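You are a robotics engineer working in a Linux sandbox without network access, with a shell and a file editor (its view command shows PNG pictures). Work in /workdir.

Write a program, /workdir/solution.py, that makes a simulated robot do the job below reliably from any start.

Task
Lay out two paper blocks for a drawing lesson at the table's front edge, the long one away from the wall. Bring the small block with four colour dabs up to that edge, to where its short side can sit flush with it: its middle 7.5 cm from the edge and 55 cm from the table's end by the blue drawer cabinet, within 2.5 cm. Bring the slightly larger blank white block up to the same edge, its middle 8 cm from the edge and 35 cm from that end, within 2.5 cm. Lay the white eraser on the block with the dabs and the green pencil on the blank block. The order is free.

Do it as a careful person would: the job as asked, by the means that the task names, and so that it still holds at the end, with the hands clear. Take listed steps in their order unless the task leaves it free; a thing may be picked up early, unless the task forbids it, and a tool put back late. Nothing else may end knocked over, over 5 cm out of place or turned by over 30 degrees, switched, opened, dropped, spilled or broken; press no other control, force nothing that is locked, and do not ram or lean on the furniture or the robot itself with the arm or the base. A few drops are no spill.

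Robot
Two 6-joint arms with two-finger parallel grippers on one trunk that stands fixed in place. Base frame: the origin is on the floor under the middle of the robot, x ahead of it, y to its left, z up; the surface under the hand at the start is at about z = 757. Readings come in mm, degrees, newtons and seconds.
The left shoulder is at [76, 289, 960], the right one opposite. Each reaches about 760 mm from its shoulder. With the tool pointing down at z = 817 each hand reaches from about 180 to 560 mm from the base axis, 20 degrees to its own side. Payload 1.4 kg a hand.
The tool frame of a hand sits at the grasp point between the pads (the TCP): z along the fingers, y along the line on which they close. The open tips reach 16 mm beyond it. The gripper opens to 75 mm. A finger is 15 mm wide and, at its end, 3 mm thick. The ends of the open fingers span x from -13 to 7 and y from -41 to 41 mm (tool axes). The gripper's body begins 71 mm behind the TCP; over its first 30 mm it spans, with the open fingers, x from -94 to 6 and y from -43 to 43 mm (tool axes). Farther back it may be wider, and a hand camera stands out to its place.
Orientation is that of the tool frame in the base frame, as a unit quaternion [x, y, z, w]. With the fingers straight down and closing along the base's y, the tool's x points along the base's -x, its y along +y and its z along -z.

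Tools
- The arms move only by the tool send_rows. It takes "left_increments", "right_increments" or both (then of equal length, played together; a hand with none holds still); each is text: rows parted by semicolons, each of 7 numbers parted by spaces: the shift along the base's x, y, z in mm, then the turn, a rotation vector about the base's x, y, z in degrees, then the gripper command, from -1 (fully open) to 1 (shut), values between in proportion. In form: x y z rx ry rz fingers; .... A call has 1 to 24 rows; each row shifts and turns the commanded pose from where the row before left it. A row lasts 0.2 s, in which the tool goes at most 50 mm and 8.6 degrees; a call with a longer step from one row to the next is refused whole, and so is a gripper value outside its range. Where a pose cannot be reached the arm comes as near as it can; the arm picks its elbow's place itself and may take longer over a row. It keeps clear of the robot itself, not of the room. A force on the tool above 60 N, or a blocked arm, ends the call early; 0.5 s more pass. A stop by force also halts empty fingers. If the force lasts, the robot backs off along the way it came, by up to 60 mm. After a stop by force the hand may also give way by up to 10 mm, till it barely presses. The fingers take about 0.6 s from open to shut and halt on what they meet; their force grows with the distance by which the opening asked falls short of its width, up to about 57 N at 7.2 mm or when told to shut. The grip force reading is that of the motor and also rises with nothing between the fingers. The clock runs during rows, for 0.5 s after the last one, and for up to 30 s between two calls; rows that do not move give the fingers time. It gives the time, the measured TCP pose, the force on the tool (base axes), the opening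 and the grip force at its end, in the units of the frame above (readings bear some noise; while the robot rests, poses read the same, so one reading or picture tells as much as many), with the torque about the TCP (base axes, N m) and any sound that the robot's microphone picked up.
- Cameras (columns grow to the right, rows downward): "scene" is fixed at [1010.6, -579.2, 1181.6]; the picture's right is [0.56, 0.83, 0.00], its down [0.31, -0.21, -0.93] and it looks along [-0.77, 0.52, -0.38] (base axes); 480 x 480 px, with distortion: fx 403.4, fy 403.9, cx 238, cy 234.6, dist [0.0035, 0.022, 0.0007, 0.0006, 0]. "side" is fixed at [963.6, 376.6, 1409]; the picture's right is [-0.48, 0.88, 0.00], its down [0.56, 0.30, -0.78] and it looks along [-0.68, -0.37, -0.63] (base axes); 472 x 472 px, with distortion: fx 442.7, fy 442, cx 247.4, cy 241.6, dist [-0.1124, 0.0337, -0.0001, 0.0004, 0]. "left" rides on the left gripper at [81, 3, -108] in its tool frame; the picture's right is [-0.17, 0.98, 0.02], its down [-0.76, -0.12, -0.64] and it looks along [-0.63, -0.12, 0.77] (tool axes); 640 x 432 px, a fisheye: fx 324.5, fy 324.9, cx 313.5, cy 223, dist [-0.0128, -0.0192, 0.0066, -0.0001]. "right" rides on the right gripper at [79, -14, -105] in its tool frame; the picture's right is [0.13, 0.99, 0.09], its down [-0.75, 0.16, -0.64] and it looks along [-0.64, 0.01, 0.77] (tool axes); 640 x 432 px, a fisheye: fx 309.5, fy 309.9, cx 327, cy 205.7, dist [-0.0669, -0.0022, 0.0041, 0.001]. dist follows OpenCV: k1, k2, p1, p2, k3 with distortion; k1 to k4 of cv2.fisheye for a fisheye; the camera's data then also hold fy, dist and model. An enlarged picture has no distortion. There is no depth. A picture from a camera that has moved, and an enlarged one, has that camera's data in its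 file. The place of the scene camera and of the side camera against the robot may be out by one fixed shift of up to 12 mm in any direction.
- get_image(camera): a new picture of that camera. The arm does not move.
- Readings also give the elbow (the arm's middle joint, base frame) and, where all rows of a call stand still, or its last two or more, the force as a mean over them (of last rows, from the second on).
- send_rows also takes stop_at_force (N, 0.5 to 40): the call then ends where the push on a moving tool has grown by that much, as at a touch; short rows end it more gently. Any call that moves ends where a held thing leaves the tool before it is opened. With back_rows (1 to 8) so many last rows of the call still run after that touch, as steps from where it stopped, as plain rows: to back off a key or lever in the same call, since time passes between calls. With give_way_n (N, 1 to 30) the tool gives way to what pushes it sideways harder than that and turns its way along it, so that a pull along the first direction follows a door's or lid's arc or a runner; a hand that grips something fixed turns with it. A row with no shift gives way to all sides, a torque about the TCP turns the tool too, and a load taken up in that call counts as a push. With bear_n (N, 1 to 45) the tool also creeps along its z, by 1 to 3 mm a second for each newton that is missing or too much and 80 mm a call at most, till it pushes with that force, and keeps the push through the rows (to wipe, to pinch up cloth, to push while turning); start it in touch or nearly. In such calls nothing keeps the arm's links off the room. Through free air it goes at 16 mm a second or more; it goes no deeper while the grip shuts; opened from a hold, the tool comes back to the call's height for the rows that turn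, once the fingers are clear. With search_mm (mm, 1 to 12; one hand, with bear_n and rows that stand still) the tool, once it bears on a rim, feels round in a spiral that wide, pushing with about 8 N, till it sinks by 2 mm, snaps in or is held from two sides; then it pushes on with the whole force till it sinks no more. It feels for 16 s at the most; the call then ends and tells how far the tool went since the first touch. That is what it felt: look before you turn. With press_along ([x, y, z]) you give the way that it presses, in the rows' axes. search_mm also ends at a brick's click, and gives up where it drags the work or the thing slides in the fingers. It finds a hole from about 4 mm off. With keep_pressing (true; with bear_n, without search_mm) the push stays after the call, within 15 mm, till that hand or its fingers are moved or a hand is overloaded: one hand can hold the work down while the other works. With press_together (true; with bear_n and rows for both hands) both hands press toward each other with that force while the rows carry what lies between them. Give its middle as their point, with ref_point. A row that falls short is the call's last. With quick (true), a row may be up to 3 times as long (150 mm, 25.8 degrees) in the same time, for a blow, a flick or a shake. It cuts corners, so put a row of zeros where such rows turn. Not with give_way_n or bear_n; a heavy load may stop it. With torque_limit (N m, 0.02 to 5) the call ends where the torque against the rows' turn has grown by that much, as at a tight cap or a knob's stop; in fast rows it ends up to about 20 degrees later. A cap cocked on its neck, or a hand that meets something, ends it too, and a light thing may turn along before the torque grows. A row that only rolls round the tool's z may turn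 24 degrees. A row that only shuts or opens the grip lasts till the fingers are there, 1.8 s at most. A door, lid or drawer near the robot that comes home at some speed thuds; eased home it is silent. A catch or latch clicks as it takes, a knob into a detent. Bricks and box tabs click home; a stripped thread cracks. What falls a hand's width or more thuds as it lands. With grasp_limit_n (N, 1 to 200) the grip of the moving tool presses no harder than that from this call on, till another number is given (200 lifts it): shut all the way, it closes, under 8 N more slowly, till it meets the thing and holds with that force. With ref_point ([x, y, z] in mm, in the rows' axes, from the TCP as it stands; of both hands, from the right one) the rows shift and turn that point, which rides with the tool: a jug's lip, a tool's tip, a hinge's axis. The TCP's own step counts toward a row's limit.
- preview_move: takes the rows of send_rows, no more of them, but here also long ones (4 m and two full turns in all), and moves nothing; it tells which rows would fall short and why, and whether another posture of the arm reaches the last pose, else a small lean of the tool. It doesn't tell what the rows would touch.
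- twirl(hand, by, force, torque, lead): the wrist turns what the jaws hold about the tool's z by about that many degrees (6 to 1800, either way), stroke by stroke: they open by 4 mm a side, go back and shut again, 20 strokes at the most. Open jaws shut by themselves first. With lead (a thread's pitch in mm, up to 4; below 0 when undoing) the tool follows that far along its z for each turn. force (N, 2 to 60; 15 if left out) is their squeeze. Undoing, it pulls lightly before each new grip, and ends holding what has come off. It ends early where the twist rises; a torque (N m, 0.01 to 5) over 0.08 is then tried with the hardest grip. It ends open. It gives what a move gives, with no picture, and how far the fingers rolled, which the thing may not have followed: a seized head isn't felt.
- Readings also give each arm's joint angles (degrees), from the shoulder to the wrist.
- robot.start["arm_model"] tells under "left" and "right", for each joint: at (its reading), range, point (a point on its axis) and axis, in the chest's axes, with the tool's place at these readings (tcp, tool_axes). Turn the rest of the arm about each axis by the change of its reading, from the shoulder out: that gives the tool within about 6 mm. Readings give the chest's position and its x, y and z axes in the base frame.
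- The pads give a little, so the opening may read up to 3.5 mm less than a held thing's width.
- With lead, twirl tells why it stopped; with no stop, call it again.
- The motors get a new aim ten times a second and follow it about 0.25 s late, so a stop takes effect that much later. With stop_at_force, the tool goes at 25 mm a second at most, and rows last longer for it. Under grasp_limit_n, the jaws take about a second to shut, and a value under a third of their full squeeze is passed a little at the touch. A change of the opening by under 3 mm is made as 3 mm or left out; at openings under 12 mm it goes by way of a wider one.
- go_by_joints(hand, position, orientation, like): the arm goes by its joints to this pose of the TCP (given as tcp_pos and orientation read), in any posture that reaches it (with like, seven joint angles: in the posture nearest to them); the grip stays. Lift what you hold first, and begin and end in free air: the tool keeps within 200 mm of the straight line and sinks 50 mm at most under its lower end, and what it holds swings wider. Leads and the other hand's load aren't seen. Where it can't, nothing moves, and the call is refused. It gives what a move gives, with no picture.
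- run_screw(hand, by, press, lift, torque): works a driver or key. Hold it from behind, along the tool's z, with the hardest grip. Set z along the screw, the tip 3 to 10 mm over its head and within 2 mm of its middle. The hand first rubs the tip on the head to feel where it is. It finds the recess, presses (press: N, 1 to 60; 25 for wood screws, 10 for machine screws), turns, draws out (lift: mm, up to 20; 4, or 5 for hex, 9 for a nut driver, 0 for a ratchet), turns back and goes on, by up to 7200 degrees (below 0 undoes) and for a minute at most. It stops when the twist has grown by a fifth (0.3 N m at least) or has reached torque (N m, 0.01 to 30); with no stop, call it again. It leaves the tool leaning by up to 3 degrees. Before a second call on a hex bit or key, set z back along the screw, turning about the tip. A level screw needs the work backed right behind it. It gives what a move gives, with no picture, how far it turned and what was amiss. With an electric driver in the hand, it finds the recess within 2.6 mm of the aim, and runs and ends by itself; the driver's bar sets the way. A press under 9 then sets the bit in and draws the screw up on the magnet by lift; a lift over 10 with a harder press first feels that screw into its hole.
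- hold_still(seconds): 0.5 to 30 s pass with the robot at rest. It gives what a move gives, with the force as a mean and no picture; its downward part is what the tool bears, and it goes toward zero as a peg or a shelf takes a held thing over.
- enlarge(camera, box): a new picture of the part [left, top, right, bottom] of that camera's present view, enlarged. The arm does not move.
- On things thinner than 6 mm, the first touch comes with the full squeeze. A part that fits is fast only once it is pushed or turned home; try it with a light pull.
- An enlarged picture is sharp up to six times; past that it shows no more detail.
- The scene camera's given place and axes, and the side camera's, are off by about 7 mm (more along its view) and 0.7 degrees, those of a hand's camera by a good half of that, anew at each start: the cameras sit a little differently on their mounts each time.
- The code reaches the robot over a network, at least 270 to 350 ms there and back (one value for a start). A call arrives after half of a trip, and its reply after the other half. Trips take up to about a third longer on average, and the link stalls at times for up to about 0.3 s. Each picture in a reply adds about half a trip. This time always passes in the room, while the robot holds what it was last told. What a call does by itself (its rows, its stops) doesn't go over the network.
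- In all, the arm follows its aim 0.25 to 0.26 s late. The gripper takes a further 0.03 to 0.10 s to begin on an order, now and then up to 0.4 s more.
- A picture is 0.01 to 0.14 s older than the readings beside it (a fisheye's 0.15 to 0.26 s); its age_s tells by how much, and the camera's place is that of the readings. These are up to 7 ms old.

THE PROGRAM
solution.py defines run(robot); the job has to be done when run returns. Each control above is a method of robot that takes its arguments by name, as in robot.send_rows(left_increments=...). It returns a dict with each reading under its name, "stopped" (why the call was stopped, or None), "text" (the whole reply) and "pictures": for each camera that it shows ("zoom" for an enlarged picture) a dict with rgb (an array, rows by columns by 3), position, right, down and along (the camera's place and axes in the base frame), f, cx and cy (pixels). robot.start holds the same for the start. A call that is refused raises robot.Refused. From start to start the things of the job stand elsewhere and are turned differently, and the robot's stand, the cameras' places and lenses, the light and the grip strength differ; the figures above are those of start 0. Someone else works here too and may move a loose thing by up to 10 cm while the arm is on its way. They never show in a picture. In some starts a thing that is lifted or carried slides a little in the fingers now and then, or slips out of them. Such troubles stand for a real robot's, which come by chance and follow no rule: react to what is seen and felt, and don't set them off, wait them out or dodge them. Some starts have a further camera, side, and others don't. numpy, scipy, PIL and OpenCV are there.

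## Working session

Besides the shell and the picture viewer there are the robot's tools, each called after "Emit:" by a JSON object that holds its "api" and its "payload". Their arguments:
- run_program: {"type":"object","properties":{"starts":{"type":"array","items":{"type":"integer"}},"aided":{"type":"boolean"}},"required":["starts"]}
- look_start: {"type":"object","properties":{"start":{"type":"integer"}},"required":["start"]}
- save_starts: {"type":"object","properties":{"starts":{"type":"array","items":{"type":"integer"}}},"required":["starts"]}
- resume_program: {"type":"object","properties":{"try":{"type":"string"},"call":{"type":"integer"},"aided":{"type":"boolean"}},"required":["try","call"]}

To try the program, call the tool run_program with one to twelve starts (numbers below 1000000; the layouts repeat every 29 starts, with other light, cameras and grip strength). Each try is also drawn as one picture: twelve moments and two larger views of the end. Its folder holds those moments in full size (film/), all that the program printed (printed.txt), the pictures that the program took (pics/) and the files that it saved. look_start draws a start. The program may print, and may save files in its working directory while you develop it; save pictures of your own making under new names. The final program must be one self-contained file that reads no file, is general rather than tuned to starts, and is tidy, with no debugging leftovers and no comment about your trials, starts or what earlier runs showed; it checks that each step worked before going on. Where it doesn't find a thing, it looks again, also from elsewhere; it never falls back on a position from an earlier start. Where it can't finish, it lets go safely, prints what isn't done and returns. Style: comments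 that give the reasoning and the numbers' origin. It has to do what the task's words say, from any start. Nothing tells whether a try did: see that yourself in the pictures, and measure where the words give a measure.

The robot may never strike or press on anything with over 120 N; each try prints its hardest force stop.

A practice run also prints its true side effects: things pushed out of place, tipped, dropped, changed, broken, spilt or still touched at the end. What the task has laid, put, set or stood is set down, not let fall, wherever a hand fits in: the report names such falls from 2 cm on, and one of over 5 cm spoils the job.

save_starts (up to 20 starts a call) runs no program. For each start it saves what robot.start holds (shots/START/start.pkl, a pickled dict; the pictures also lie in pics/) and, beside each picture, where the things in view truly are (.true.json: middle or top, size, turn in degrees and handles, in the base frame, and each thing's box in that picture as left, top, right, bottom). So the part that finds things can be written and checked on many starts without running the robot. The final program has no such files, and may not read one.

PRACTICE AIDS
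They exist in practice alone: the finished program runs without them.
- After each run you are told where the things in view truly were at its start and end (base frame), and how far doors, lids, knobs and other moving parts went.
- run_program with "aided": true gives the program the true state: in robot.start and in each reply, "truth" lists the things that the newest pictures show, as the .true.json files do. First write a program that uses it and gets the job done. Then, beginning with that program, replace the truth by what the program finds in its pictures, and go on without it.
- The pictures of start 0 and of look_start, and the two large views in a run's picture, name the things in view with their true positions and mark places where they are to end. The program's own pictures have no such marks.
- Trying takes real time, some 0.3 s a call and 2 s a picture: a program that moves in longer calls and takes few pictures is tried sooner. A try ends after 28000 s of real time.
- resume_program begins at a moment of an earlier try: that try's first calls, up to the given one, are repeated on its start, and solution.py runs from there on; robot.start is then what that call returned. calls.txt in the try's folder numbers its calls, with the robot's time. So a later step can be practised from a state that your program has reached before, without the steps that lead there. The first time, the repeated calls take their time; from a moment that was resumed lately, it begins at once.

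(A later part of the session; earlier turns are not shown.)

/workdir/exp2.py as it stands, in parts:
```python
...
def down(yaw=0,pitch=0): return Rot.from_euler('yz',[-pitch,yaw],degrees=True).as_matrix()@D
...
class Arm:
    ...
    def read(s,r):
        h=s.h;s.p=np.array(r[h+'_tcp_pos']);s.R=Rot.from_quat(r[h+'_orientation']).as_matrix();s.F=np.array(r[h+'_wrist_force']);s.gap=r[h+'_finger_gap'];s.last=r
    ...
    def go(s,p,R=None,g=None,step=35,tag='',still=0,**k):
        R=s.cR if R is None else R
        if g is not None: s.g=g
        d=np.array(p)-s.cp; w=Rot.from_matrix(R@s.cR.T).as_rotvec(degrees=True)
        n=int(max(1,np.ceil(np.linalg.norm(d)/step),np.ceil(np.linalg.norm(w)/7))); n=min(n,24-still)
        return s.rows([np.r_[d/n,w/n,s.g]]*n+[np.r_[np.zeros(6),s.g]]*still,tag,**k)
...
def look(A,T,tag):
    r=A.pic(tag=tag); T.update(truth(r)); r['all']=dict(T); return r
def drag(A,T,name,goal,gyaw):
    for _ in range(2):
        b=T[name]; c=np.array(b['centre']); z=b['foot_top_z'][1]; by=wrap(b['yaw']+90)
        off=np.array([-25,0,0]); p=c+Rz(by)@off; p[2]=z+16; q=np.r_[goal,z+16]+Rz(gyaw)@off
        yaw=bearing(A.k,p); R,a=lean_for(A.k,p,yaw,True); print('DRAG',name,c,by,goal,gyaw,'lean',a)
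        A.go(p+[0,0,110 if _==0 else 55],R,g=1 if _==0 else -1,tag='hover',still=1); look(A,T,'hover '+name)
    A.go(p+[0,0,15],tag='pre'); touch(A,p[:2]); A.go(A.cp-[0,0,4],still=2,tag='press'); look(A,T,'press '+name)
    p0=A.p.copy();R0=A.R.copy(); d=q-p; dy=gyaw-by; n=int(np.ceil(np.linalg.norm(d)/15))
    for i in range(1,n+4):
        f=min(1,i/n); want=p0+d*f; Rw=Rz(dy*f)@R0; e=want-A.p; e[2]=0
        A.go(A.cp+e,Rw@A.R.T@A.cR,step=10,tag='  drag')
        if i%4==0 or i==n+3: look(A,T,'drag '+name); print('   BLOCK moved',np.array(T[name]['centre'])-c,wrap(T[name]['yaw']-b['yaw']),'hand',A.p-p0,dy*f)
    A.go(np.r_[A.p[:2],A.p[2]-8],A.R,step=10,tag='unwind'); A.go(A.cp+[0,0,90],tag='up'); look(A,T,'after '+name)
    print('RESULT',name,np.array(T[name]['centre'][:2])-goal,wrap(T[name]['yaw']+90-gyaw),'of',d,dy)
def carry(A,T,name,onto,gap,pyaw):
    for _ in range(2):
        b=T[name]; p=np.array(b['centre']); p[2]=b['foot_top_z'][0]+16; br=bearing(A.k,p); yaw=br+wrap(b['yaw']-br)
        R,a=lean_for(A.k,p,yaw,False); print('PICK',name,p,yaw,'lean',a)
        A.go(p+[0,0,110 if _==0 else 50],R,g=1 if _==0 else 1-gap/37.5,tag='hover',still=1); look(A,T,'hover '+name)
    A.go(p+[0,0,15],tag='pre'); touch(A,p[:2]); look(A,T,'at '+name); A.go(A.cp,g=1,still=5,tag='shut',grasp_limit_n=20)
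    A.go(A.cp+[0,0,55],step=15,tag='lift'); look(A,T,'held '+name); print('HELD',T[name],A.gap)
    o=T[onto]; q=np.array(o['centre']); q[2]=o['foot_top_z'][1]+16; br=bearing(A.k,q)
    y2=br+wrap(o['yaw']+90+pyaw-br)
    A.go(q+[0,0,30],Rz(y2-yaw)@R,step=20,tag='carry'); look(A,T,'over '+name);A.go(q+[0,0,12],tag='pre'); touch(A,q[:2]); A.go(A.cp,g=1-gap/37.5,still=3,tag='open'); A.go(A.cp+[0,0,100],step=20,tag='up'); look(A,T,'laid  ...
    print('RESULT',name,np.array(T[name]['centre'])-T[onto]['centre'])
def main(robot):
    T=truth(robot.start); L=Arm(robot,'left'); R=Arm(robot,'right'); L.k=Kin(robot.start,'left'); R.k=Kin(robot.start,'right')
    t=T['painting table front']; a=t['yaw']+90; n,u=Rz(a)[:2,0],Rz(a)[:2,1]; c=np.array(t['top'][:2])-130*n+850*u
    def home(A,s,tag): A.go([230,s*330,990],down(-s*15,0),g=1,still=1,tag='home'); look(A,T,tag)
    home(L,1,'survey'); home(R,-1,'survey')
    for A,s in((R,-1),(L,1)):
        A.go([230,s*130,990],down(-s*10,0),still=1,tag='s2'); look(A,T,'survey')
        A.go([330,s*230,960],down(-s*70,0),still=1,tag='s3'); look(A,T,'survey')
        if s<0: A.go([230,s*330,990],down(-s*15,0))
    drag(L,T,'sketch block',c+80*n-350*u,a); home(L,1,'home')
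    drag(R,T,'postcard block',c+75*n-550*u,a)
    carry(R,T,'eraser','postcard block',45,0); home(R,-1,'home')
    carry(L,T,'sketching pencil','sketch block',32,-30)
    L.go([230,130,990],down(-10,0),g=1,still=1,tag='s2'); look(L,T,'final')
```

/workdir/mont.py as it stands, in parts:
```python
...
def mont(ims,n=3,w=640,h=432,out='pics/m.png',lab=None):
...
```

View /workdir/pics/m.png

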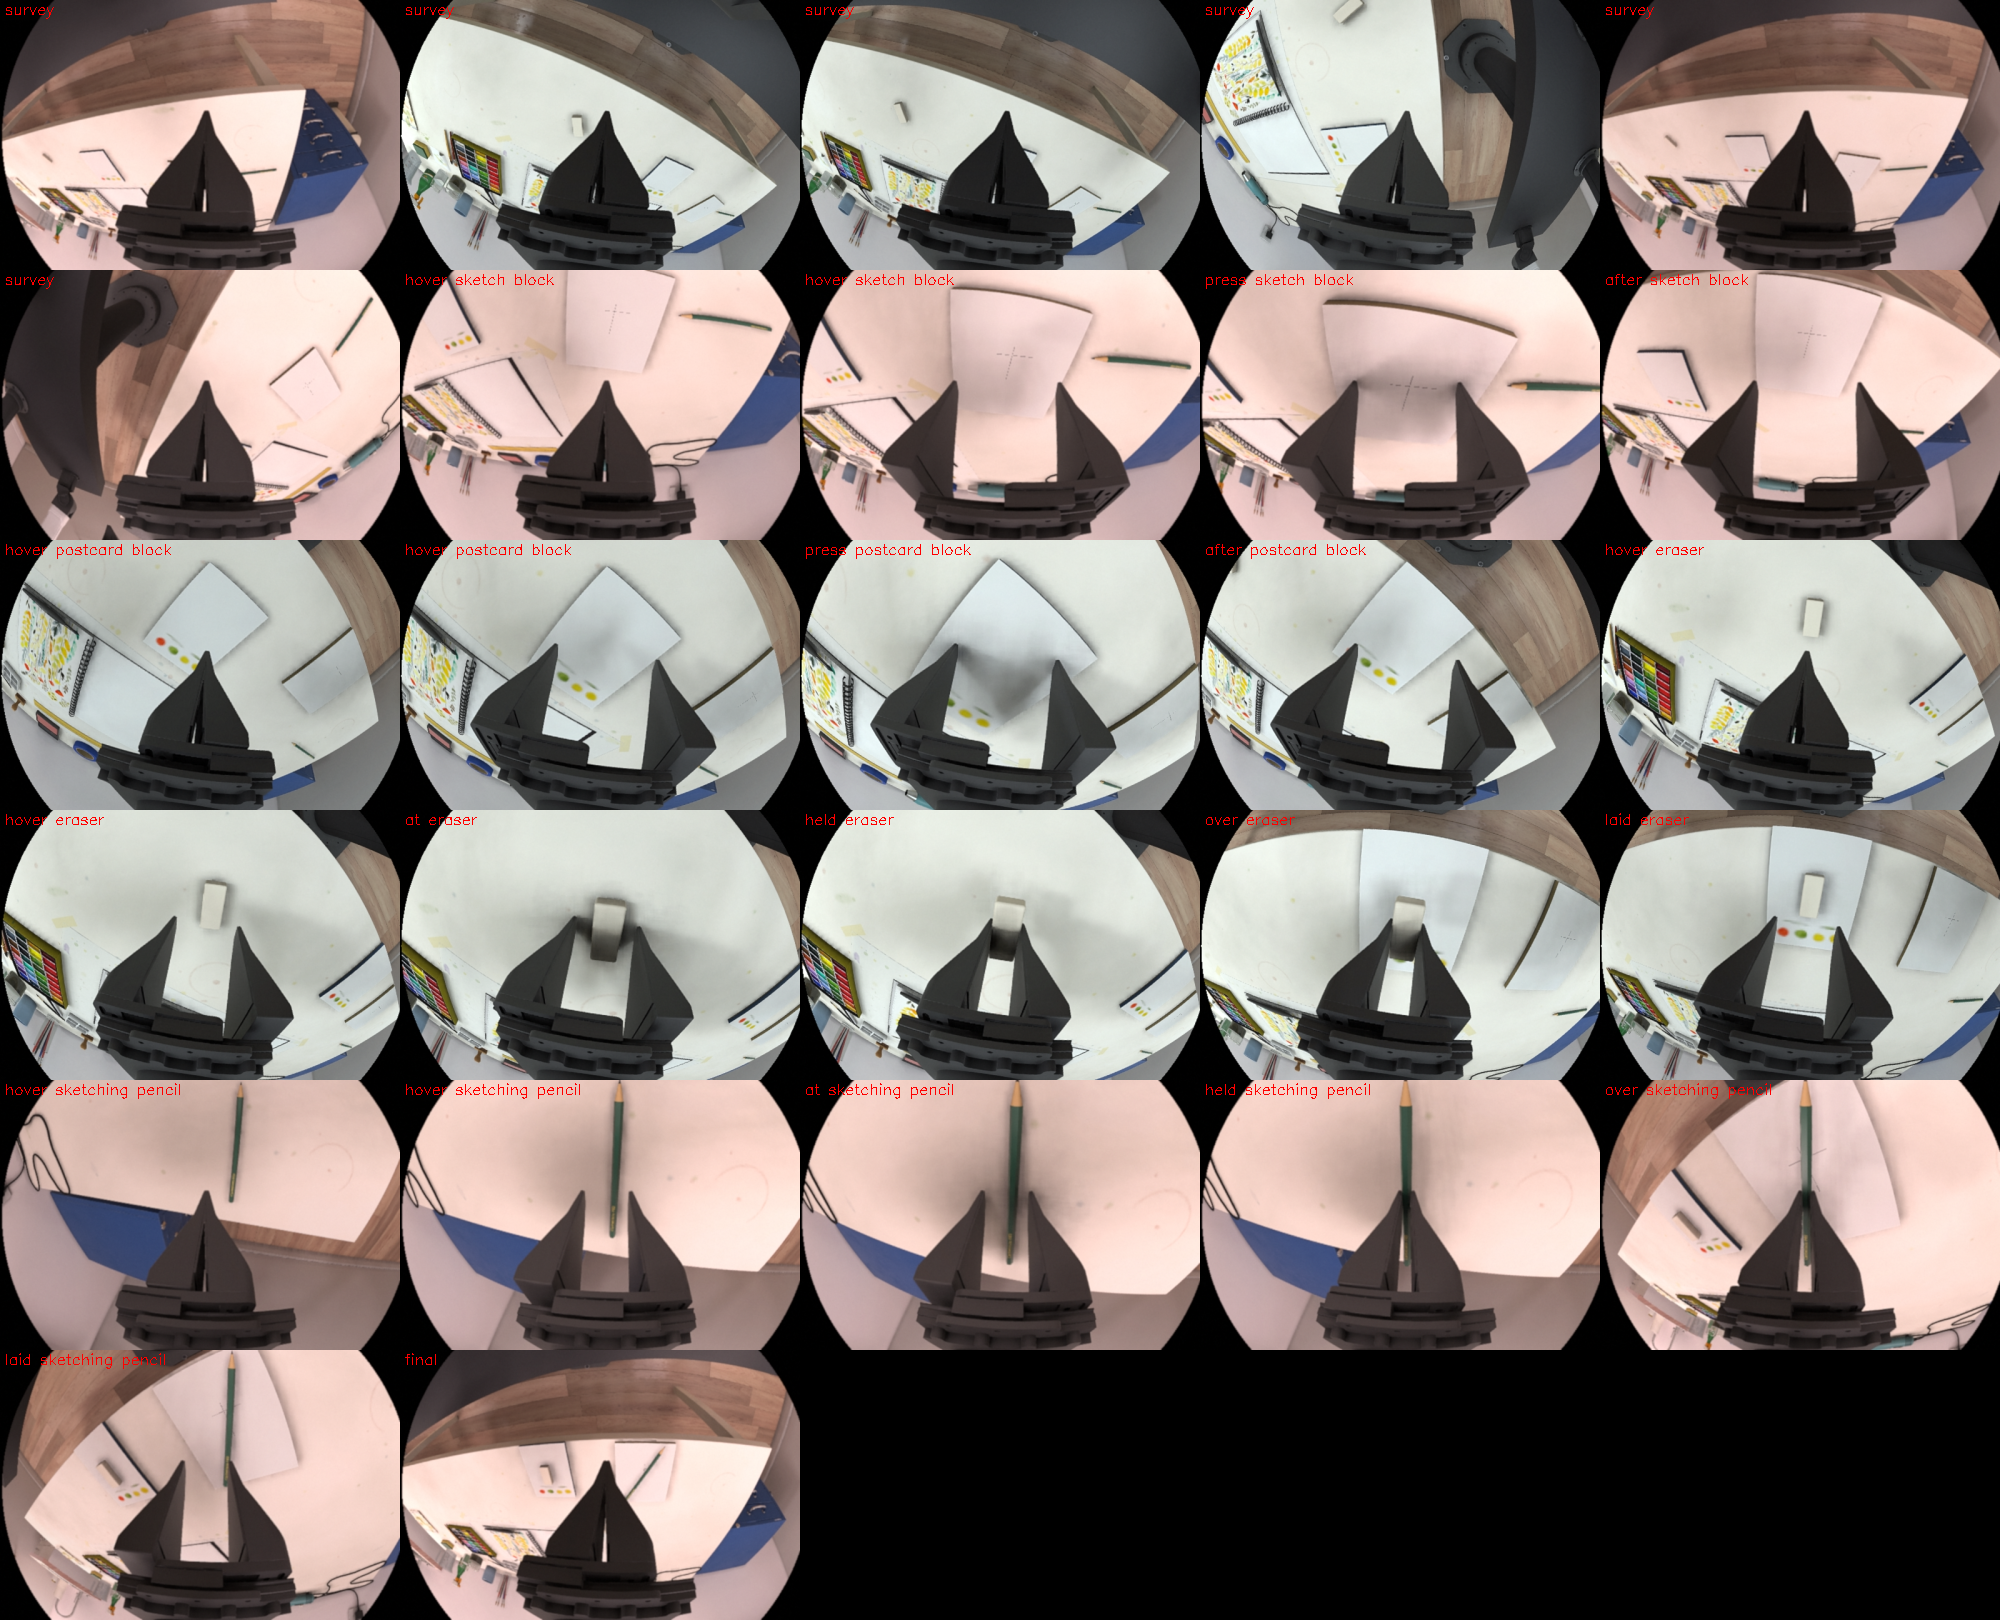

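```bash
cd /workdir; python3 - <<'E'
s=open('exp2.py').read()
s=s.replace("LOG=[]\n","LOG=[]\nimport builtins\nOUT=open('out.txt','w')\ndef print(*a): builtins.print(*a,file=OUT,flush=True)\n")
a=s.index("    def home(A,s,tag)"); b=s.index("    drag(L,T,'sketch block'")
s=s[:a]+'''    def at(l,e=60,z=1005): return np.r_[c+e*n-l*u,z]
    def home(A,s,tag): A.go(at(200 if s>0 else 850),down(0,0),g=1,still=2,tag='home'); look(A,T,tag)
    R.go([280,-330,1000],down(0,0),g=1,still=4)
    L.go([280,260,1005],down(0,0),g=1,still=4); look(L,T,'survey')
    L.go(at(450),down(-20,0),still=1); look(L,T,'survey')
    home(L,1,'survey'); home(R,-1,'survey')
    R.go(at(600),down(20,0),still=1); look(R,T,'survey'); R.go(at(850),down(0,0))
'''+s[b:]
s=s.replace("look(A,T,'press '+name)\n","look(A,T,'press '+name)\n    if np.linalg.norm(np.array(T[name]['centre'])-c)>12:\n        print('MOVED',name,np.array(T[name]['centre'])-c); A.go(A.cp+[0,0,70]); return drag(A,T,name,goal,gyaw)\n")
s=s.replace("look(A,T,'at '+name); ","look(A,T,'at '+name)\n    if np.linalg.norm(np.array(T[name]['centre'])[:2]-p[:2])>12:\n        print('MOVED',name,np.array(T[name]['centre'])-p); A.go(A.cp+[0,0,70]); return carry(A,T,name,onto,gap,pyaw)\n    ")
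s=s.replace("L.go([230,130,990],down(-10,0),g=1,still=1,tag='s2')","L.go(at(450,20),down(0,0),g=1,still=2,tag='s2')")
open('solution.py','w').write(s); open('exp3.py','w').write(s)
E
python3 -m py_compile solution.py
```

```text
(no output)
```

Emit:
{"api": "run_program", "payload": {"starts": [4,8,10,14,23,24,27,28], "aided": true}}

```text
start 4: the program ran to its end; ended at 156 s after 128 calls; force stops 0; side effects: none; picture: runs/005_start4/film.png
truly, at the start (base frame, mm): postcard block middle [473.0, 58.0, 762.0], turned -84.0 degrees; painting table front top [414.0, -270.0, 758.0], turned -84.0 degrees; sketch block middle [426.0, 245.0, 762.0], turned -84.0 degrees; eraser middle [375.0, -209.0, 764.0], turned 106.0 degrees; sketching pencil middle [344.0, 343.0, 762.0], turned -157.0 degrees; round brush middle [626.0, -187.0, 773.0], turned 89.0 degrees
truly, at the end (base frame, mm): postcard block middle [341.0, 10.0, 762.0], turned -88.0 degrees; painting table front top [414.0, -270.0, 758.0], turned -84.0 degrees; sketch block middle [316.0, 222.0, 762.0], turned -84.0 degrees; eraser middle [358.0, -8.0, 772.0], turned -8.0 degrees; sketching pencil middle [314.0, 223.0, 770.0], turned 156.0 degrees; round brush middle [626.0, -187.0, 773.0], turned 89.0 degrees; crimson paint pan middle [656.0, -436.0, 767.0], turned -80.0 degrees; rose madder paint pan middle [683.0, -429.0, 767.0], turned -79.0 degrees; ochre yellow paint pan middle [664.0, -479.0, 767.0], turned -79.0 degrees; carmine paint pan middle [710.0, -426.0, 767.0], turned -79.0 degrees; lemon yellow paint pan middle [691.0, -474.0, 767.0], turned -79.0 degrees
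truly, parts that move: sketchbook cover turns from 0 (shut) to 180 (open) degrees: 180 at the start, 180 to 180 on the way, 180 at the end; painted page turns from 0 (shut) to 180 (open) degrees: -0 at the start, -0 to -0 on the way, -0 at the end

start 8: the program ran to its end; ended at 165 s after 129 calls; force stops 0; side effects: none; picture: runs/005_start8/film.png
truly, at the start (base frame, mm): postcard block middle [453.0, -6.0, 761.0], turned -86.0 degrees; painting table front top [444.0, -324.0, 757.0], turned -86.0 degrees; sketch block middle [472.0, 129.0, 761.0], turned -86.0 degrees; eraser middle [391.0, -190.0, 763.0], turned -66.0 degrees; sketching pencil middle [396.0, 417.0, 760.0], turned 126.0 degrees; crimson paint pan middle [647.0, -507.0, 766.0], turned -72.0 degrees; round brush middle [627.0, -250.0, 772.0], turned 87.0 degrees; rose madder paint pan middle [672.0, -498.0, 766.0], turned -72.0 degrees; ochre yellow paint pan middle [661.0, -550.0, 766.0], turned -72.0 degrees
truly, at the end (base frame, mm): postcard block middle [373.0, -48.0, 761.0], turned -89.0 degrees; painting table front top [444.0, -324.0, 757.0], turned -86.0 degrees; sketch block middle [360.0, 167.0, 761.0], turned -86.0 degrees; eraser middle [366.0, -64.0, 771.0], turned -2.0 degrees; sketching pencil middle [365.0, 169.0, 768.0], turned 156.0 degrees; round brush middle [627.0, -250.0, 772.0], turned 87.0 degrees; crimson paint pan middle [647.0, -507.0, 766.0], turned -72.0 degrees; rose madder paint pan middle [672.0, -498.0, 766.0], turned -72.0 degrees; ochre yellow paint pan middle [661.0, -550.0, 766.0], turned -72.0 degrees; carmine paint pan middle [699.0, -491.0, 766.0], turned -72.0 degrees; lemon yellow paint pan middle [687.0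, -541.0, 766.0], turned -71.0 degrees; vermilion paint pan middle [724.0, -480.0, 766.0], turned -72.0 degrees
truly, parts that move: sketchbook cover turns from 0 (shut) to 180 (open) degrees: 180 at the start, 180 to 180 on the way, 180 at the end; painted page turns from 0 (shut) to 180 (open) degrees: -0 at the start, -0 to -0 on the way, -0 at the end

start 10: the program ran to its end; ended at 166 s after 137 calls; force stops 0; side effects: none; picture: runs/005_start10/film.png
truly, at the start (base frame, mm): postcard block middle [414.0, -94.0, 768.0], turned -86.0 degrees; painting table front top [386.0, -311.0, 764.0], turned -86.0 degrees; sketch block middle [435.0, 148.0, 768.0], turned -86.0 degrees; eraser middle [489.0, -216.0, 770.0], turned -65.0 degrees; sketching pencil middle [281.0, 334.0, 767.0], turned -7.0 degrees; round brush middle [588.0, -273.0, 778.0], turned 94.0 degrees; crimson paint pan middle [636.0, -440.0, 772.0], turned -92.0 degrees; ochre yellow paint pan middle [635.0, -485.0, 772.0], turned -92.0 degrees; forest green paint pan middle [633.0, -530.0, 772.0], turned -92.0 degrees; white paint pan middle [632.0, -574.0, 772.0], turned -92.0 degrees; rose madder paint pan middle [663.0, -440.0, 772.0], turned -92.0 degrees; lemon yellow paint pan middle [662.0, -485.0, 772.0], turned -92.0 degrees; pine green paint pan middle [661.0, -532.0, 772.0], turned -92.0 degrees
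truly, at the end (base frame, mm): postcard block middle [310.0, -30.0, 768.0], turned -85.0 degrees; painting table front top [386.0, -311.0, 764.0], turned -86.0 degrees; sketch block middle [300.0, 176.0, 768.0], turned -86.0 degrees; eraser middle [347.0, -69.0, 778.0], turned -10.0 degrees; sketching pencil middle [299.0, 177.0, 775.0], turned -25.0 degrees; round brush middle [588.0, -273.0, 778.0], turned 94.0 degrees; crimson paint pan middle [636.0, -440.0, 772.0], turned -92.0 degrees; ochre yellow paint pan middle [635.0, -485.0, 772.0], turned -92.0 degrees; rose madder paint pan middle [663.0, -440.0, 772.0], turned -92.0 degrees; forest green paint pan middle [633.0, -530.0, 772.0], turned -92.0 degrees; lemon yellow paint pan middle [662.0, -485.0, 772.0], turned -92.0 degrees; carmine paint pan middle [691.0, -443.0, 772.0], turned -92.0 degrees
truly, parts that move: sketchbook cover turns from 0 (shut) to 180 (open) degrees: 180 at the start, 180 to 180 on the way, 180 at the end; painted page turns from 0 (shut) to 180 (open) degrees: -0 at the start, -0 to -0 on the way, -0 at the end

start 14: the program ran to its end; ended at 211 s after 170 calls; force stops 0; side effects: none; picture: runs/005_start14/film.png
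truly, at the start (base frame, mm): postcard block middle [499.0, -108.0, 769.0], turned -88.0 degrees; painting table front top [436.0, -314.0, 765.0], turned -89.0 degrees; sketch block middle [545.0, 46.0, 769.0], turned -88.0 degrees; eraser middle [483.0, -299.0, 771.0], turned 149.0 degrees; sketching pencil middle [528.0, 309.0, 768.0], turned 95.0 degrees; ochre yellow paint pan middle [663.0, -504.0, 773.0], turned -96.0 degrees; crimson paint pan middle [667.0, -459.0, 773.0], turned -96.0 degrees; round brush middle [640.0, -287.0, 780.0], turned 91.0 degrees; forest green paint pan middle [658.0, -548.0, 773.0], turned -96.0 degrees
truly, at the end (base frame, mm): postcard block middle [380.0, -44.0, 769.0], turned -92.0 degrees; painting table front top [436.0, -314.0, 765.0], turned -89.0 degrees; sketch block middle [411.0, 167.0, 769.0], turned -80.0 degrees; eraser middle [489.0, -272.0, 771.0], turned 164.0 degrees; sketching pencil middle [410.0, 169.0, 776.0], turned 161.0 degrees; round brush middle [640.0, -287.0, 780.0], turned 91.0 degrees; crimson paint pan middle [667.0, -459.0, 773.0], turned -96.0 degrees; ochre yellow paint pan middle [663.0, -504.0, 773.0], turned -96.0 degrees; rose madder paint pan middle [694.0, -461.0, 773.0], turned -96.0 degrees; forest green paint pan middle [658.0, -548.0, 773.0], turned -96.0 degrees; lemon yellow paint pan middle [690.0, -506.0, 773.0], turned -96.0 degrees; white paint pan middle [654.0, -592.0, 773.0], turned -96.0 degrees; carmine paint pan middle [721.0, -466.0, 773.0], turned -96.0 degrees; pine green paint pan middle [685.0, -552.0, 773.0], turned -96.0 degrees; olive green paint pan middle [717.0, -511.0, 773.0], turned -96.0 degrees
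truly, parts that move: sketchbook cover turns from 0 (shut) to 180 (open) degrees: 180 at the start, 180 to 180 on the way, 180 at the end; painted page turns from 0 (shut) to 180 (open) degrees: -0 at the start, -0 to -0 on the way, -0 at the end

start 23: the program ran to its end; ended at 163 s after 134 calls; force stops 0; side effects: none; picture: runs/005_start23/film.png
truly, at the start (base frame, mm): postcard block middle [456.0, -38.0, 760.0], turned -92.0 degrees; painting table front top [396.0, -282.0, 756.0], turned -86.0 degrees; sketch block middle [417.0, 231.0, 760.0], turned -86.0 degrees; eraser middle [521.0, -207.0, 762.0], turned 100.0 degrees; sketching pencil middle [383.0, 354.0, 759.0], turned 28.0 degrees; forest green paint pan middle [624.0, -482.0, 764.0], turned -97.0 degrees; white paint pan middle [618.0, -526.0, 764.0], turned -97.0 degrees; ochre yellow paint pan middle [629.0, -437.0, 764.0], turned -97.0 degrees; crimson paint pan middle [635.0, -393.0, 764.0], turned -97.0 degrees; pine green paint pan middle [651.0, -486.0, 764.0], turned -97.0 degrees; blue grey paint pan middle [645.0, -531.0, 764.0], turned -97.0 degrees; lemon yellow paint pan middle [657.0, -440.0, 764.0], turned -97.0 degrees; rose madder paint pan middle [662.0, -395.0, 764.0], turned -97.0 degrees; round brush middle [576.0, -225.0, 771.0], turned 93.0 degrees; black paint pan middle [678.0, -490.0, 764.0], turned -97.0 degrees; raw umber paint pan middle [672.0, -534.0, 764.0], turned -97.0 degrees
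truly, at the end (base frame, mm): postcard block middle [322.0, 18.0, 760.0], turned -86.0 degrees; painting table front top [396.0, -282.0, 756.0], turned -86.0 degrees; sketch block middle [311.0, 204.0, 760.0], turned -86.0 degrees; eraser middle [331.0, 4.0, 770.0], turned 3.0 degrees; sketching pencil middle [311.0, 205.0, 767.0], turned -26.0 degrees; round brush middle [576.0, -225.0, 771.0], turned 93.0 degrees; crimson paint pan middle [635.0, -393.0, 764.0], turned -97.0 degrees; ochre yellow paint pan middle [629.0, -437.0, 764.0], turned -97.0 degrees; forest green paint pan middle [624.0, -482.0, 764.0], turned -97.0 degrees; rose madder paint pan middle [662.0, -395.0, 764.0], turned -97.0 degrees; lemon yellow paint pan middle [657.0, -440.0, 764.0], turned -97.0 degrees; white paint pan middle [618.0, -526.0, 764.0], turned -97.0 degrees; pine green paint pan middle [651.0, -486.0, 764.0], turned -97.0 degrees; carmine paint pan middle [689.0, -401.0, 764.0], turned -97.0 degrees
truly, parts that move: sketchbook cover turns from 0 (shut) to 180 (open) degrees: 180 at the start, 180 to 180 on the way, 180 at the end; painted page turns from 0 (shut) to 180 (open) degrees: -0 at the start, -0 to -0 on the way, -0 at the end

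start 24: the program ran to its end; ended at 198 s after 159 calls; force stops 0; side effects: none; picture: runs/005_start24/film.png
truly, at the start (base frame, mm): postcard block middle [519.0, -62.0, 758.0], turned -85.0 degrees; painting table front top [431.0, -337.0, 754.0], turned -92.0 degrees; sketch block middle [569.0, 83.0, 758.0], turned -87.0 degrees; eraser middle [527.0, -211.0, 760.0], turned 72.0 degrees; sketching pencil middle [567.0, 396.0, 757.0], turned -82.0 degrees; round brush middle [636.0, -320.0, 769.0], turned 88.0 degrees
truly, at the end (base frame, mm): postcard block middle [401.0, -65.0, 758.0], turned -95.0 degrees; painting table front top [431.0, -337.0, 754.0], turned -92.0 degrees; sketch block middle [397.0, 202.0, 758.0], turned -87.0 degrees; eraser middle [412.0, -81.0, 768.0], turned -7.0 degrees; sketching pencil middle [382.0, 213.0, 765.0], turned 160.0 degrees; round brush middle [636.0, -320.0, 769.0], turned 88.0 degrees; crimson paint pan middle [619.0, -501.0, 762.0], turned -87.0 degrees; ochre yellow paint pan middle [622.0, -546.0, 762.0], turned -87.0 degrees; rose madder paint pan middle [646.0, -499.0, 762.0], turned -87.0 degrees; lemon yellow paint pan middle [649.0, -543.0, 762.0], turned -87.0 degrees; forest green paint pan middle [624.0, -590.0, 762.0], turned -87.0 degrees; carmine paint pan middle [674.0, -499.0, 762.0], turned -87.0 degrees; olive green paint pan middle [676.0, -544.0, 762.0], turned -87.0 degrees; pine green paint pan middle [652.0, -590.0, 762.0], turned -87.0 degrees; vermilion paint pan middle [701.0, -495.0, 762.0], turned -87.0 degrees; white paint pan middle [627.0, -635.0, 762.0], turned -87.0 degrees
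truly, parts that move: sketchbook cover turns from 0 (shut) to 180 (open) degrees: 180 at the start, 180 to 180 on the way, 180 at the end; painted page turns from 0 (shut) to 180 (open) degrees: -0 at the start, -0 to -0 on the way, -0 at the end

start 27: the program ran to its end; ended at 163 s after 136 calls; force stops 0; side effects: none; picture: runs/005_start27/film.png
truly, at the start (base frame, mm): postcard block middle [439.0, -122.0, 762.0], turned -84.0 degrees; painting table front top [412.0, -341.0, 758.0], turned -84.0 degrees; sketch block middle [391.0, 195.0, 762.0], turned -84.0 degrees; eraser middle [330.0, -206.0, 764.0], turned 18.0 degrees; sketching pencil middle [436.0, 357.0, 762.0], turned -121.0 degrees; round brush middle [612.0, -293.0, 773.0], turned 97.0 degrees; crimson paint pan middle [668.0, -467.0, 767.0], turned -93.0 degrees; ochre yellow paint pan middle [666.0, -512.0, 767.0], turned -93.0 degrees; forest green paint pan middle [664.0, -557.0, 767.0], turned -93.0 degrees; white paint pan middle [662.0, -601.0, 767.0], turned -93.0 degrees; rose madder paint pan middle [696.0, -468.0, 767.0], turned -93.0 degrees; lemon yellow paint pan middle [693.0, -513.0, 767.0], turned -93.0 degrees; pine green paint pan middle [691.0, -559.0, 767.0], turned -93.0 degrees; blue grey paint pan middle [689.0, -605.0, 767.0], turned -93.0 degrees; carmine paint pan middle [723.0, -471.0, 767.0], turned -93.0 degrees; olive green paint pan middle [721.0, -516.0, 767.0], turned -93.0 degrees
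truly, at the end (base frame, mm): postcard block middle [332.0, -55.0, 762.0], turned -82.0 degrees; painting table front top [412.0, -341.0, 758.0], turned -84.0 degrees; sketch block middle [323.0, 154.0, 762.0], turned -84.0 degrees; eraser middle [338.0, -72.0, 772.0], turned 12.0 degrees; sketching pencil middle [326.0, 153.0, 770.0], turned 153.0 degrees; round brush middle [612.0, -293.0, 773.0], turned 97.0 degrees; crimson paint pan middle [668.0, -467.0, 767.0], turned -93.0 degrees; ochre yellow paint pan middle [666.0, -512.0, 767.0], turned -93.0 degrees; rose madder paint pan middle [696.0, -468.0, 767.0], turned -93.0 degrees
truly, parts that move: sketchbook cover turns from 0 (shut) to 180 (open) degrees: 180 at the start, 180 to 180 on the way, 180 at the end; painted page turns from 0 (shut) to 180 (open) degrees: -0 at the start, -0 to -0 on the way, -0 at the end

start 28: the program ran to its end; ended at 172 s after 135 calls; force stops 0; side effects: none; picture: runs/005_start28/film.png
truly, at the start (base frame, mm): postcard block middle [533.0, -91.0, 762.0], turned -101.0 degrees; painting table front top [416.0, -419.0, 758.0], turned -94.0 degrees; sketch block middle [515.0, 53.0, 762.0], turned -94.0 degrees; eraser middle [436.0, -417.0, 764.0], turned 125.0 degrees; sketching pencil middle [453.0, 275.0, 762.0], turned 21.0 degrees; round brush middle [615.0, -368.0, 773.0], turned 86.0 degrees
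truly, at the end (base frame, mm): postcard block middle [382.0, -119.0, 762.0], turned -94.0 degrees; painting table front top [416.0, -419.0, 758.0], turned -94.0 degrees; sketch block middle [381.0, 190.0, 762.0], turned -85.0 degrees; eraser middle [385.0, -122.0, 772.0], turned 173.0 degrees; sketching pencil middle [452.0, 280.0, 762.0], turned 18.0 degrees; round brush middle [615.0, -368.0, 773.0], turned 86.0 degrees; crimson paint pan middle [615.0, -628.0, 767.0], turned -81.0 degrees; rose madder paint pan middle [641.0, -622.0, 767.0], turned -81.0 degrees; ochre yellow paint pan middle [622.0, -672.0, 767.0], turned -81.0 degrees
truly, parts that move: sketchbook cover turns from 0 (shut) to 180 (open) degrees: 180 at the start, 180 to 180 on the way, 180 at the end; painted page turns from 0 (shut) to 180 (open) degrees: -0 at the start, -0 to -0 on the way, -0 at the end
```

```bash
cd /workdir; grep -hE 'MOVED' runs/005_*/out.txt; grep -E 'home' runs/005_start4/out.txt | cut -c1-330; grep -hoE '(stopped|fell|row [0-9]).*' runs/005_*/out.txt runs/004*/printed.txt| sed 's/[0-9]\+/N/g' | sort | uniq -c; python3 - <<'E'
import pickle,re,glob,collections
C=collections.Counter(); ex={}
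for f in glob.glob('/workdir/runs/00[45]_*/log.pkl'):
    L=pickle.load(open(f,'rb'))
    for r in L[1:]:
        for l in r['state']['text'].split('\n'):
            if not re.match(r'(left_|right_|chest|t:)',l): k=re.sub(r'[-\d.]+','N',l); C[k]+=1; ex[k]=l
        for k in r['state']: C['key '+k]+=1
for k,v in C.items(): print(v,ex.get(k,k))
E
grep -hE 'HELD' runs/005_*/out.txt | cut -c15-150;  grep -E 'shut|lift|carry' runs/005_start{14,28}/out.txt | cut -c1-260
```

```text
MOVED postcard block [  8. -51.   0.]
MOVED eraser [  6.  26. -10.]
MOVED postcard block [ 8. 92.  0.]
home t 11.1 p [ 274.3  369.3 1006.5] err [-2.1  0.2  1.5] [ 0.2  0.  -0.2] F [ 0.6 -0.2  0.8] T [0.04, 0.02, 0.06] gap 0.0 37.1 None []
home t 13.3 p [ 344.2 -279.5 1003.3] err [-0.2 -2.2 -1.7] [-0.2 -0.5 -0.3] F [-0.8  0.4  0.5] T [-0.06, -0.02, 0.06] gap 0.0 43.6 None []
home t 54.9 p [ 277.1  367.7 1005.5] err [ 0.7 -1.4  0.5] [ 0.2 -0.3 -0. ] F [-1.7 -2.4 -0.9] T [-0.02, 0.0, 0.04] gap 0.0 43.6 None []
home t 120.6 p [ 345.6 -310.5  999. ] err [  1.2 -33.2  -6. ] [-0.1 -0.  -2.4] F [ 1.7  0.3 -0.4] T [-0.01, 0.0, -0.04] gap 0.2 0.1 None []
      1 stopped in row N (right hand): the held thing left the tool; the commanded pose is now the measured one []
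262 left joints allow a turn about the tool's z of: [170.0, -70.0]
511 key stopped
511 key text
511 key t
511 key left_tcp_pos
511 key left_orientation
511 key left_wrist_force
78 key left_mean force
511 key left_torque
511 key left_finger_gap
511 key left_gripper_force
511 key left_joint angles
511 key left_elbow
511 key right_tcp_pos
511 key right_orientation
511 key right_wrist_force
78 key right_mean force
511 key right_torque
511 key right_finger_gap
511 key right_gripper_force
511 key right_joint angles
511 key right_elbow
262 key left joints allow a turn about the tool's z of
511 key chest position
511 key chest axes
511 key truth
4 left hand out of reach, approached as far as the arm can: row 6 (row 6: joint 4 at its end (1 is at the shoulder); short by 21.0 mm and 2.0 degrees)
4 key left hand out of reach, approached as far as the arm can
249 right joints allow a turn about the tool's z of: [120.0, -120.0]
249 key right joints allow a turn about the tool's z of
8 right hand out of reach, approached as far as the arm can: row 8 (row 8: joint 4 at its end (1 is at the shoulder); short by 11.0 mm and 1.0 degrees)
8 key right hand out of reach, approached as far as the arm can
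1 stopped in row 14 (right hand): the held thing left the tool; the commanded pose is now the measured one
1 key stopped in row 14 (right hand)
'eraser', 'centre': [486.0, -218.0, 806.0], 'size': [50.0, 21.0, 12.0], 'yaw': -65.0, 'tilt': 0, 'foot_top_z': [800.0, 812.0]} 18.6
'sketching pencil', 'centre': [276.0, 332.0, 808.0], 'size': [171.0, 8.0, 7.0], 'yaw': -7.0, 'tilt': 1, 'foot_top_z': [804.0, 812.0]} 6.
'eraser', 'centre': [489.0, -272.0, 771.0], 'size': [50.0, 21.0, 12.0], 'yaw': 164.0, 'tilt': 0, 'foot_top_z': [765.0, 777.0]} 0.0
'sketching pencil', 'centre': [524.0, 309.0, 801.0], 'size': [171.0, 8.0, 7.0], 'yaw': 96.0, 'tilt': 0, 'foot_top_z': [798.0, 804.0]} 6.
'eraser', 'centre': [518.0, -209.0, 797.0], 'size': [50.0, 21.0, 12.0], 'yaw': 99.0, 'tilt': 3, 'foot_top_z': [790.0, 803.0]} 19.0
'sketching pencil', 'centre': [376.0, 354.0, 798.0], 'size': [171.0, 8.0, 7.0], 'yaw': 28.0, 'tilt': 1, 'foot_top_z': [793.0, 803.0]} 6.
'eraser', 'centre': [525.0, -214.0, 793.0], 'size': [50.0, 21.0, 12.0], 'yaw': 70.0, 'tilt': 1, 'foot_top_z': [786.0, 799.0]} 19.9
'sketching pencil', 'centre': [563.0, 395.0, 786.0], 'size': [171.0, 8.0, 7.0], 'yaw': -76.0, 'tilt': 0, 'foot_top_z': [783.0, 789.0]} 6
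'eraser', 'centre': [327.0, -214.0, 802.0], 'size': [50.0, 21.0, 12.0], 'yaw': 21.0, 'tilt': 1, 'foot_top_z': [795.0, 808.0]} 19.7
'sketching pencil', 'centre': [428.0, 360.0, 799.0], 'size': [171.0, 8.0, 7.0], 'yaw': -125.0, 'tilt': 1, 'foot_top_z': [795.0, 803.0]} 
'eraser', 'centre': [433.0, -414.0, 799.0], 'size': [50.0, 21.0, 12.0], 'yaw': 123.0, 'tilt': 1, 'foot_top_z': [792.0, 806.0]} 19.1
'sketching pencil', 'centre': [452.0, 279.0, 762.0], 'size': [171.0, 8.0, 7.0], 'yaw': 19.0, 'tilt': 60, 'foot_top_z': [757.0, 766.0]} 0
'eraser', 'centre': [369.0, -211.0, 807.0], 'size': [50.0, 21.0, 12.0], 'yaw': 97.0, 'tilt': 2, 'foot_top_z': [800.0, 814.0]} 19.1
'sketching pencil', 'centre': [337.0, 344.0, 803.0], 'size': [171.0, 8.0, 7.0], 'yaw': -157.0, 'tilt': 1, 'foot_top_z': [799.0, 808.0]} 
'eraser', 'centre': [384.0, -189.0, 800.0], 'size': [50.0, 21.0, 12.0], 'yaw': -68.0, 'tilt': 3, 'foot_top_z': [793.0, 807.0]} 19.3
'sketching pencil', 'centre': [391.0, 412.0, 797.0], 'size': [171.0, 8.0, 7.0], 'yaw': 129.0, 'tilt': 0, 'foot_top_z': [794.0, 801.0]} 6
runs/005_start14/out.txt:shut t 150.5 p [ 494.3 -279.3  793.5] err [  7.4 -54.    9.5] [ 0.3 -2.2 -4.3] F [-2.8  0.5  2.4] T [0.03, -0.04, -0.02] gap 0.0 25.9 None []
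runs/005_start14/out.txt:lift t 152.1 p [ 484.5 -278.4  830.8] err [ -2.4 -53.1  -8.2] [ 0.1  0.5 -4.1] F [ 0.8 -1.2 -1.9] T [0.02, -0.05, 0.01] gap 0.0 25.5 None []
runs/005_start14/out.txt:carry t 155.7 p [ 380.2 -106.   815.4] err [ -0.8 -53.   -3.6] [-0.3  0.5 -4.3] F [ 4.7  1.1 -1.3] T [0.01, 0.05, 0.03] gap 0.0 26.2 None []
runs/005_start14/out.txt:shut t 191.2 p [522.  312.6 780.5] err [-14.5  20.2  12.5] [0.2 1.1 2.5] F [-1.2 -0.6  4.8] T [-0.05, 0.1, 0.05] gap 6.2 35.8 None []
runs/005_start14/out.txt:lift t 192.8 p [523.  311.3 814.2] err [-13.5  18.9  -8.8] [0.2 1.2 2.3] F [-6.  -0.4 -2.3] T [0.06, -0.08, 0.01] gap 6.2 35.6 None []
runs/005_start14/out.txt:carry t 196.2 p [399.5 186.8 814.5] err [-10.5  19.8  -4.5] [-0.2  0.3  1.9] F [ 6.2 -0.2  0.1] T [-0.02, 0.04, -0.09] gap 6.2 36.5 None []
runs/005_start28/out.txt:shut t 116.8 p [ 436.5 -418.7  773.9] err [ 2.7 -2.  12.9] [-0.4 -0.8  0.2] F [-1.   0.3  5.2] T [-0.09, -0.07, -0.02] gap 19.4 17.2 None []
runs/005_start28/out.txt:lift t 118.4 p [ 430.5 -415.6  810.1] err [-3.3  1.1 -5.9] [0.1 0.6 0.3] F [ 0.8  0.  -3.8] T [-0.04, -0.02, 0.01] gap 19.1 16.3 None []
runs/005_start28/out.txt:carry t 123.0 p [ 382.1 -119.2  814.6] err [ 0.1 -0.2  2.6] [ 0.3 -0.5 -0.2] F [-5.3 -2.3  1. ] T [0.11, -0.01, 0.02] gap 19.1 16.6 None []
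runs/005_start28/out.txt:shut t 152.2 p [446.7 295.6 774.6] err [-38.2 109.5   1.6] [ 0.  -0.7  7.8] F [-3.1  0.3  1.1] T [-0.02, -0.02, -0.01] gap 0.0 12.4 None []
runs/005_start28/out.txt:lift t 153.8 p [442.9 295.7 820.2] err [-42.  109.6  -7.8] [0.1 0.9 7.9] F [ 0.2 -0.1 -2.3] T [0.0, -0.07, 0.0] gap 0.0 13.0 None []
runs/005_start28/out.txt:carry t 156.6 p [341.2 294.9 809.8] err [-38.8 108.9  -2.2] [-0.1  0.1  8.7] F [ 4.2  0.9 -1.2] T [0.03, 0.02, 0.03] gap 0.0 12.7 None []
```

```bash
cd /workdir; python3 - <<'E'
import pickle,glob,cv2,numpy as np,mont
ims=[];lab=[]
for f in sorted(glob.glob('runs/005_*/log.pkl')):
    L=pickle.load(open(f,'rb'))
    for i in (1,2,4,5):
        r=L[i]; ims.append(r['pictures'][r['hand']]['rgb'][...,::-1].copy()); lab.append(f[9:-8]+' %d'%i)
mont.mont(ims[:16],4,500,338,lab=lab)
L=pickle.load(open('runs/004_start5/log.pkl','rb'))
o=[]
for r in (L[6],L[7],[x for x in L[1:] if x['tag']=='hover eraser'][0]):
    a=np.log(cv2.GaussianBlur(r['pictures'][r['hand']]['rgb'].astype(np.float32),(0,0),1.2)+10)
    for ch in (a.mean(2),a[...,2],2*a[...,2]-a[...,:2].mean(2)):
        g=np.hypot(cv2.Sobel(ch,-1,1,0),cv2.Sobel(ch,-1,0,1))/8; o.append(np.clip(g*255/.02,0,255).astype(np.uint8))
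mont.mont(o,3,560,378,out='pics/m2.png',lab=['mean','B','B+']*3)
E
```

```text
(no output)
```

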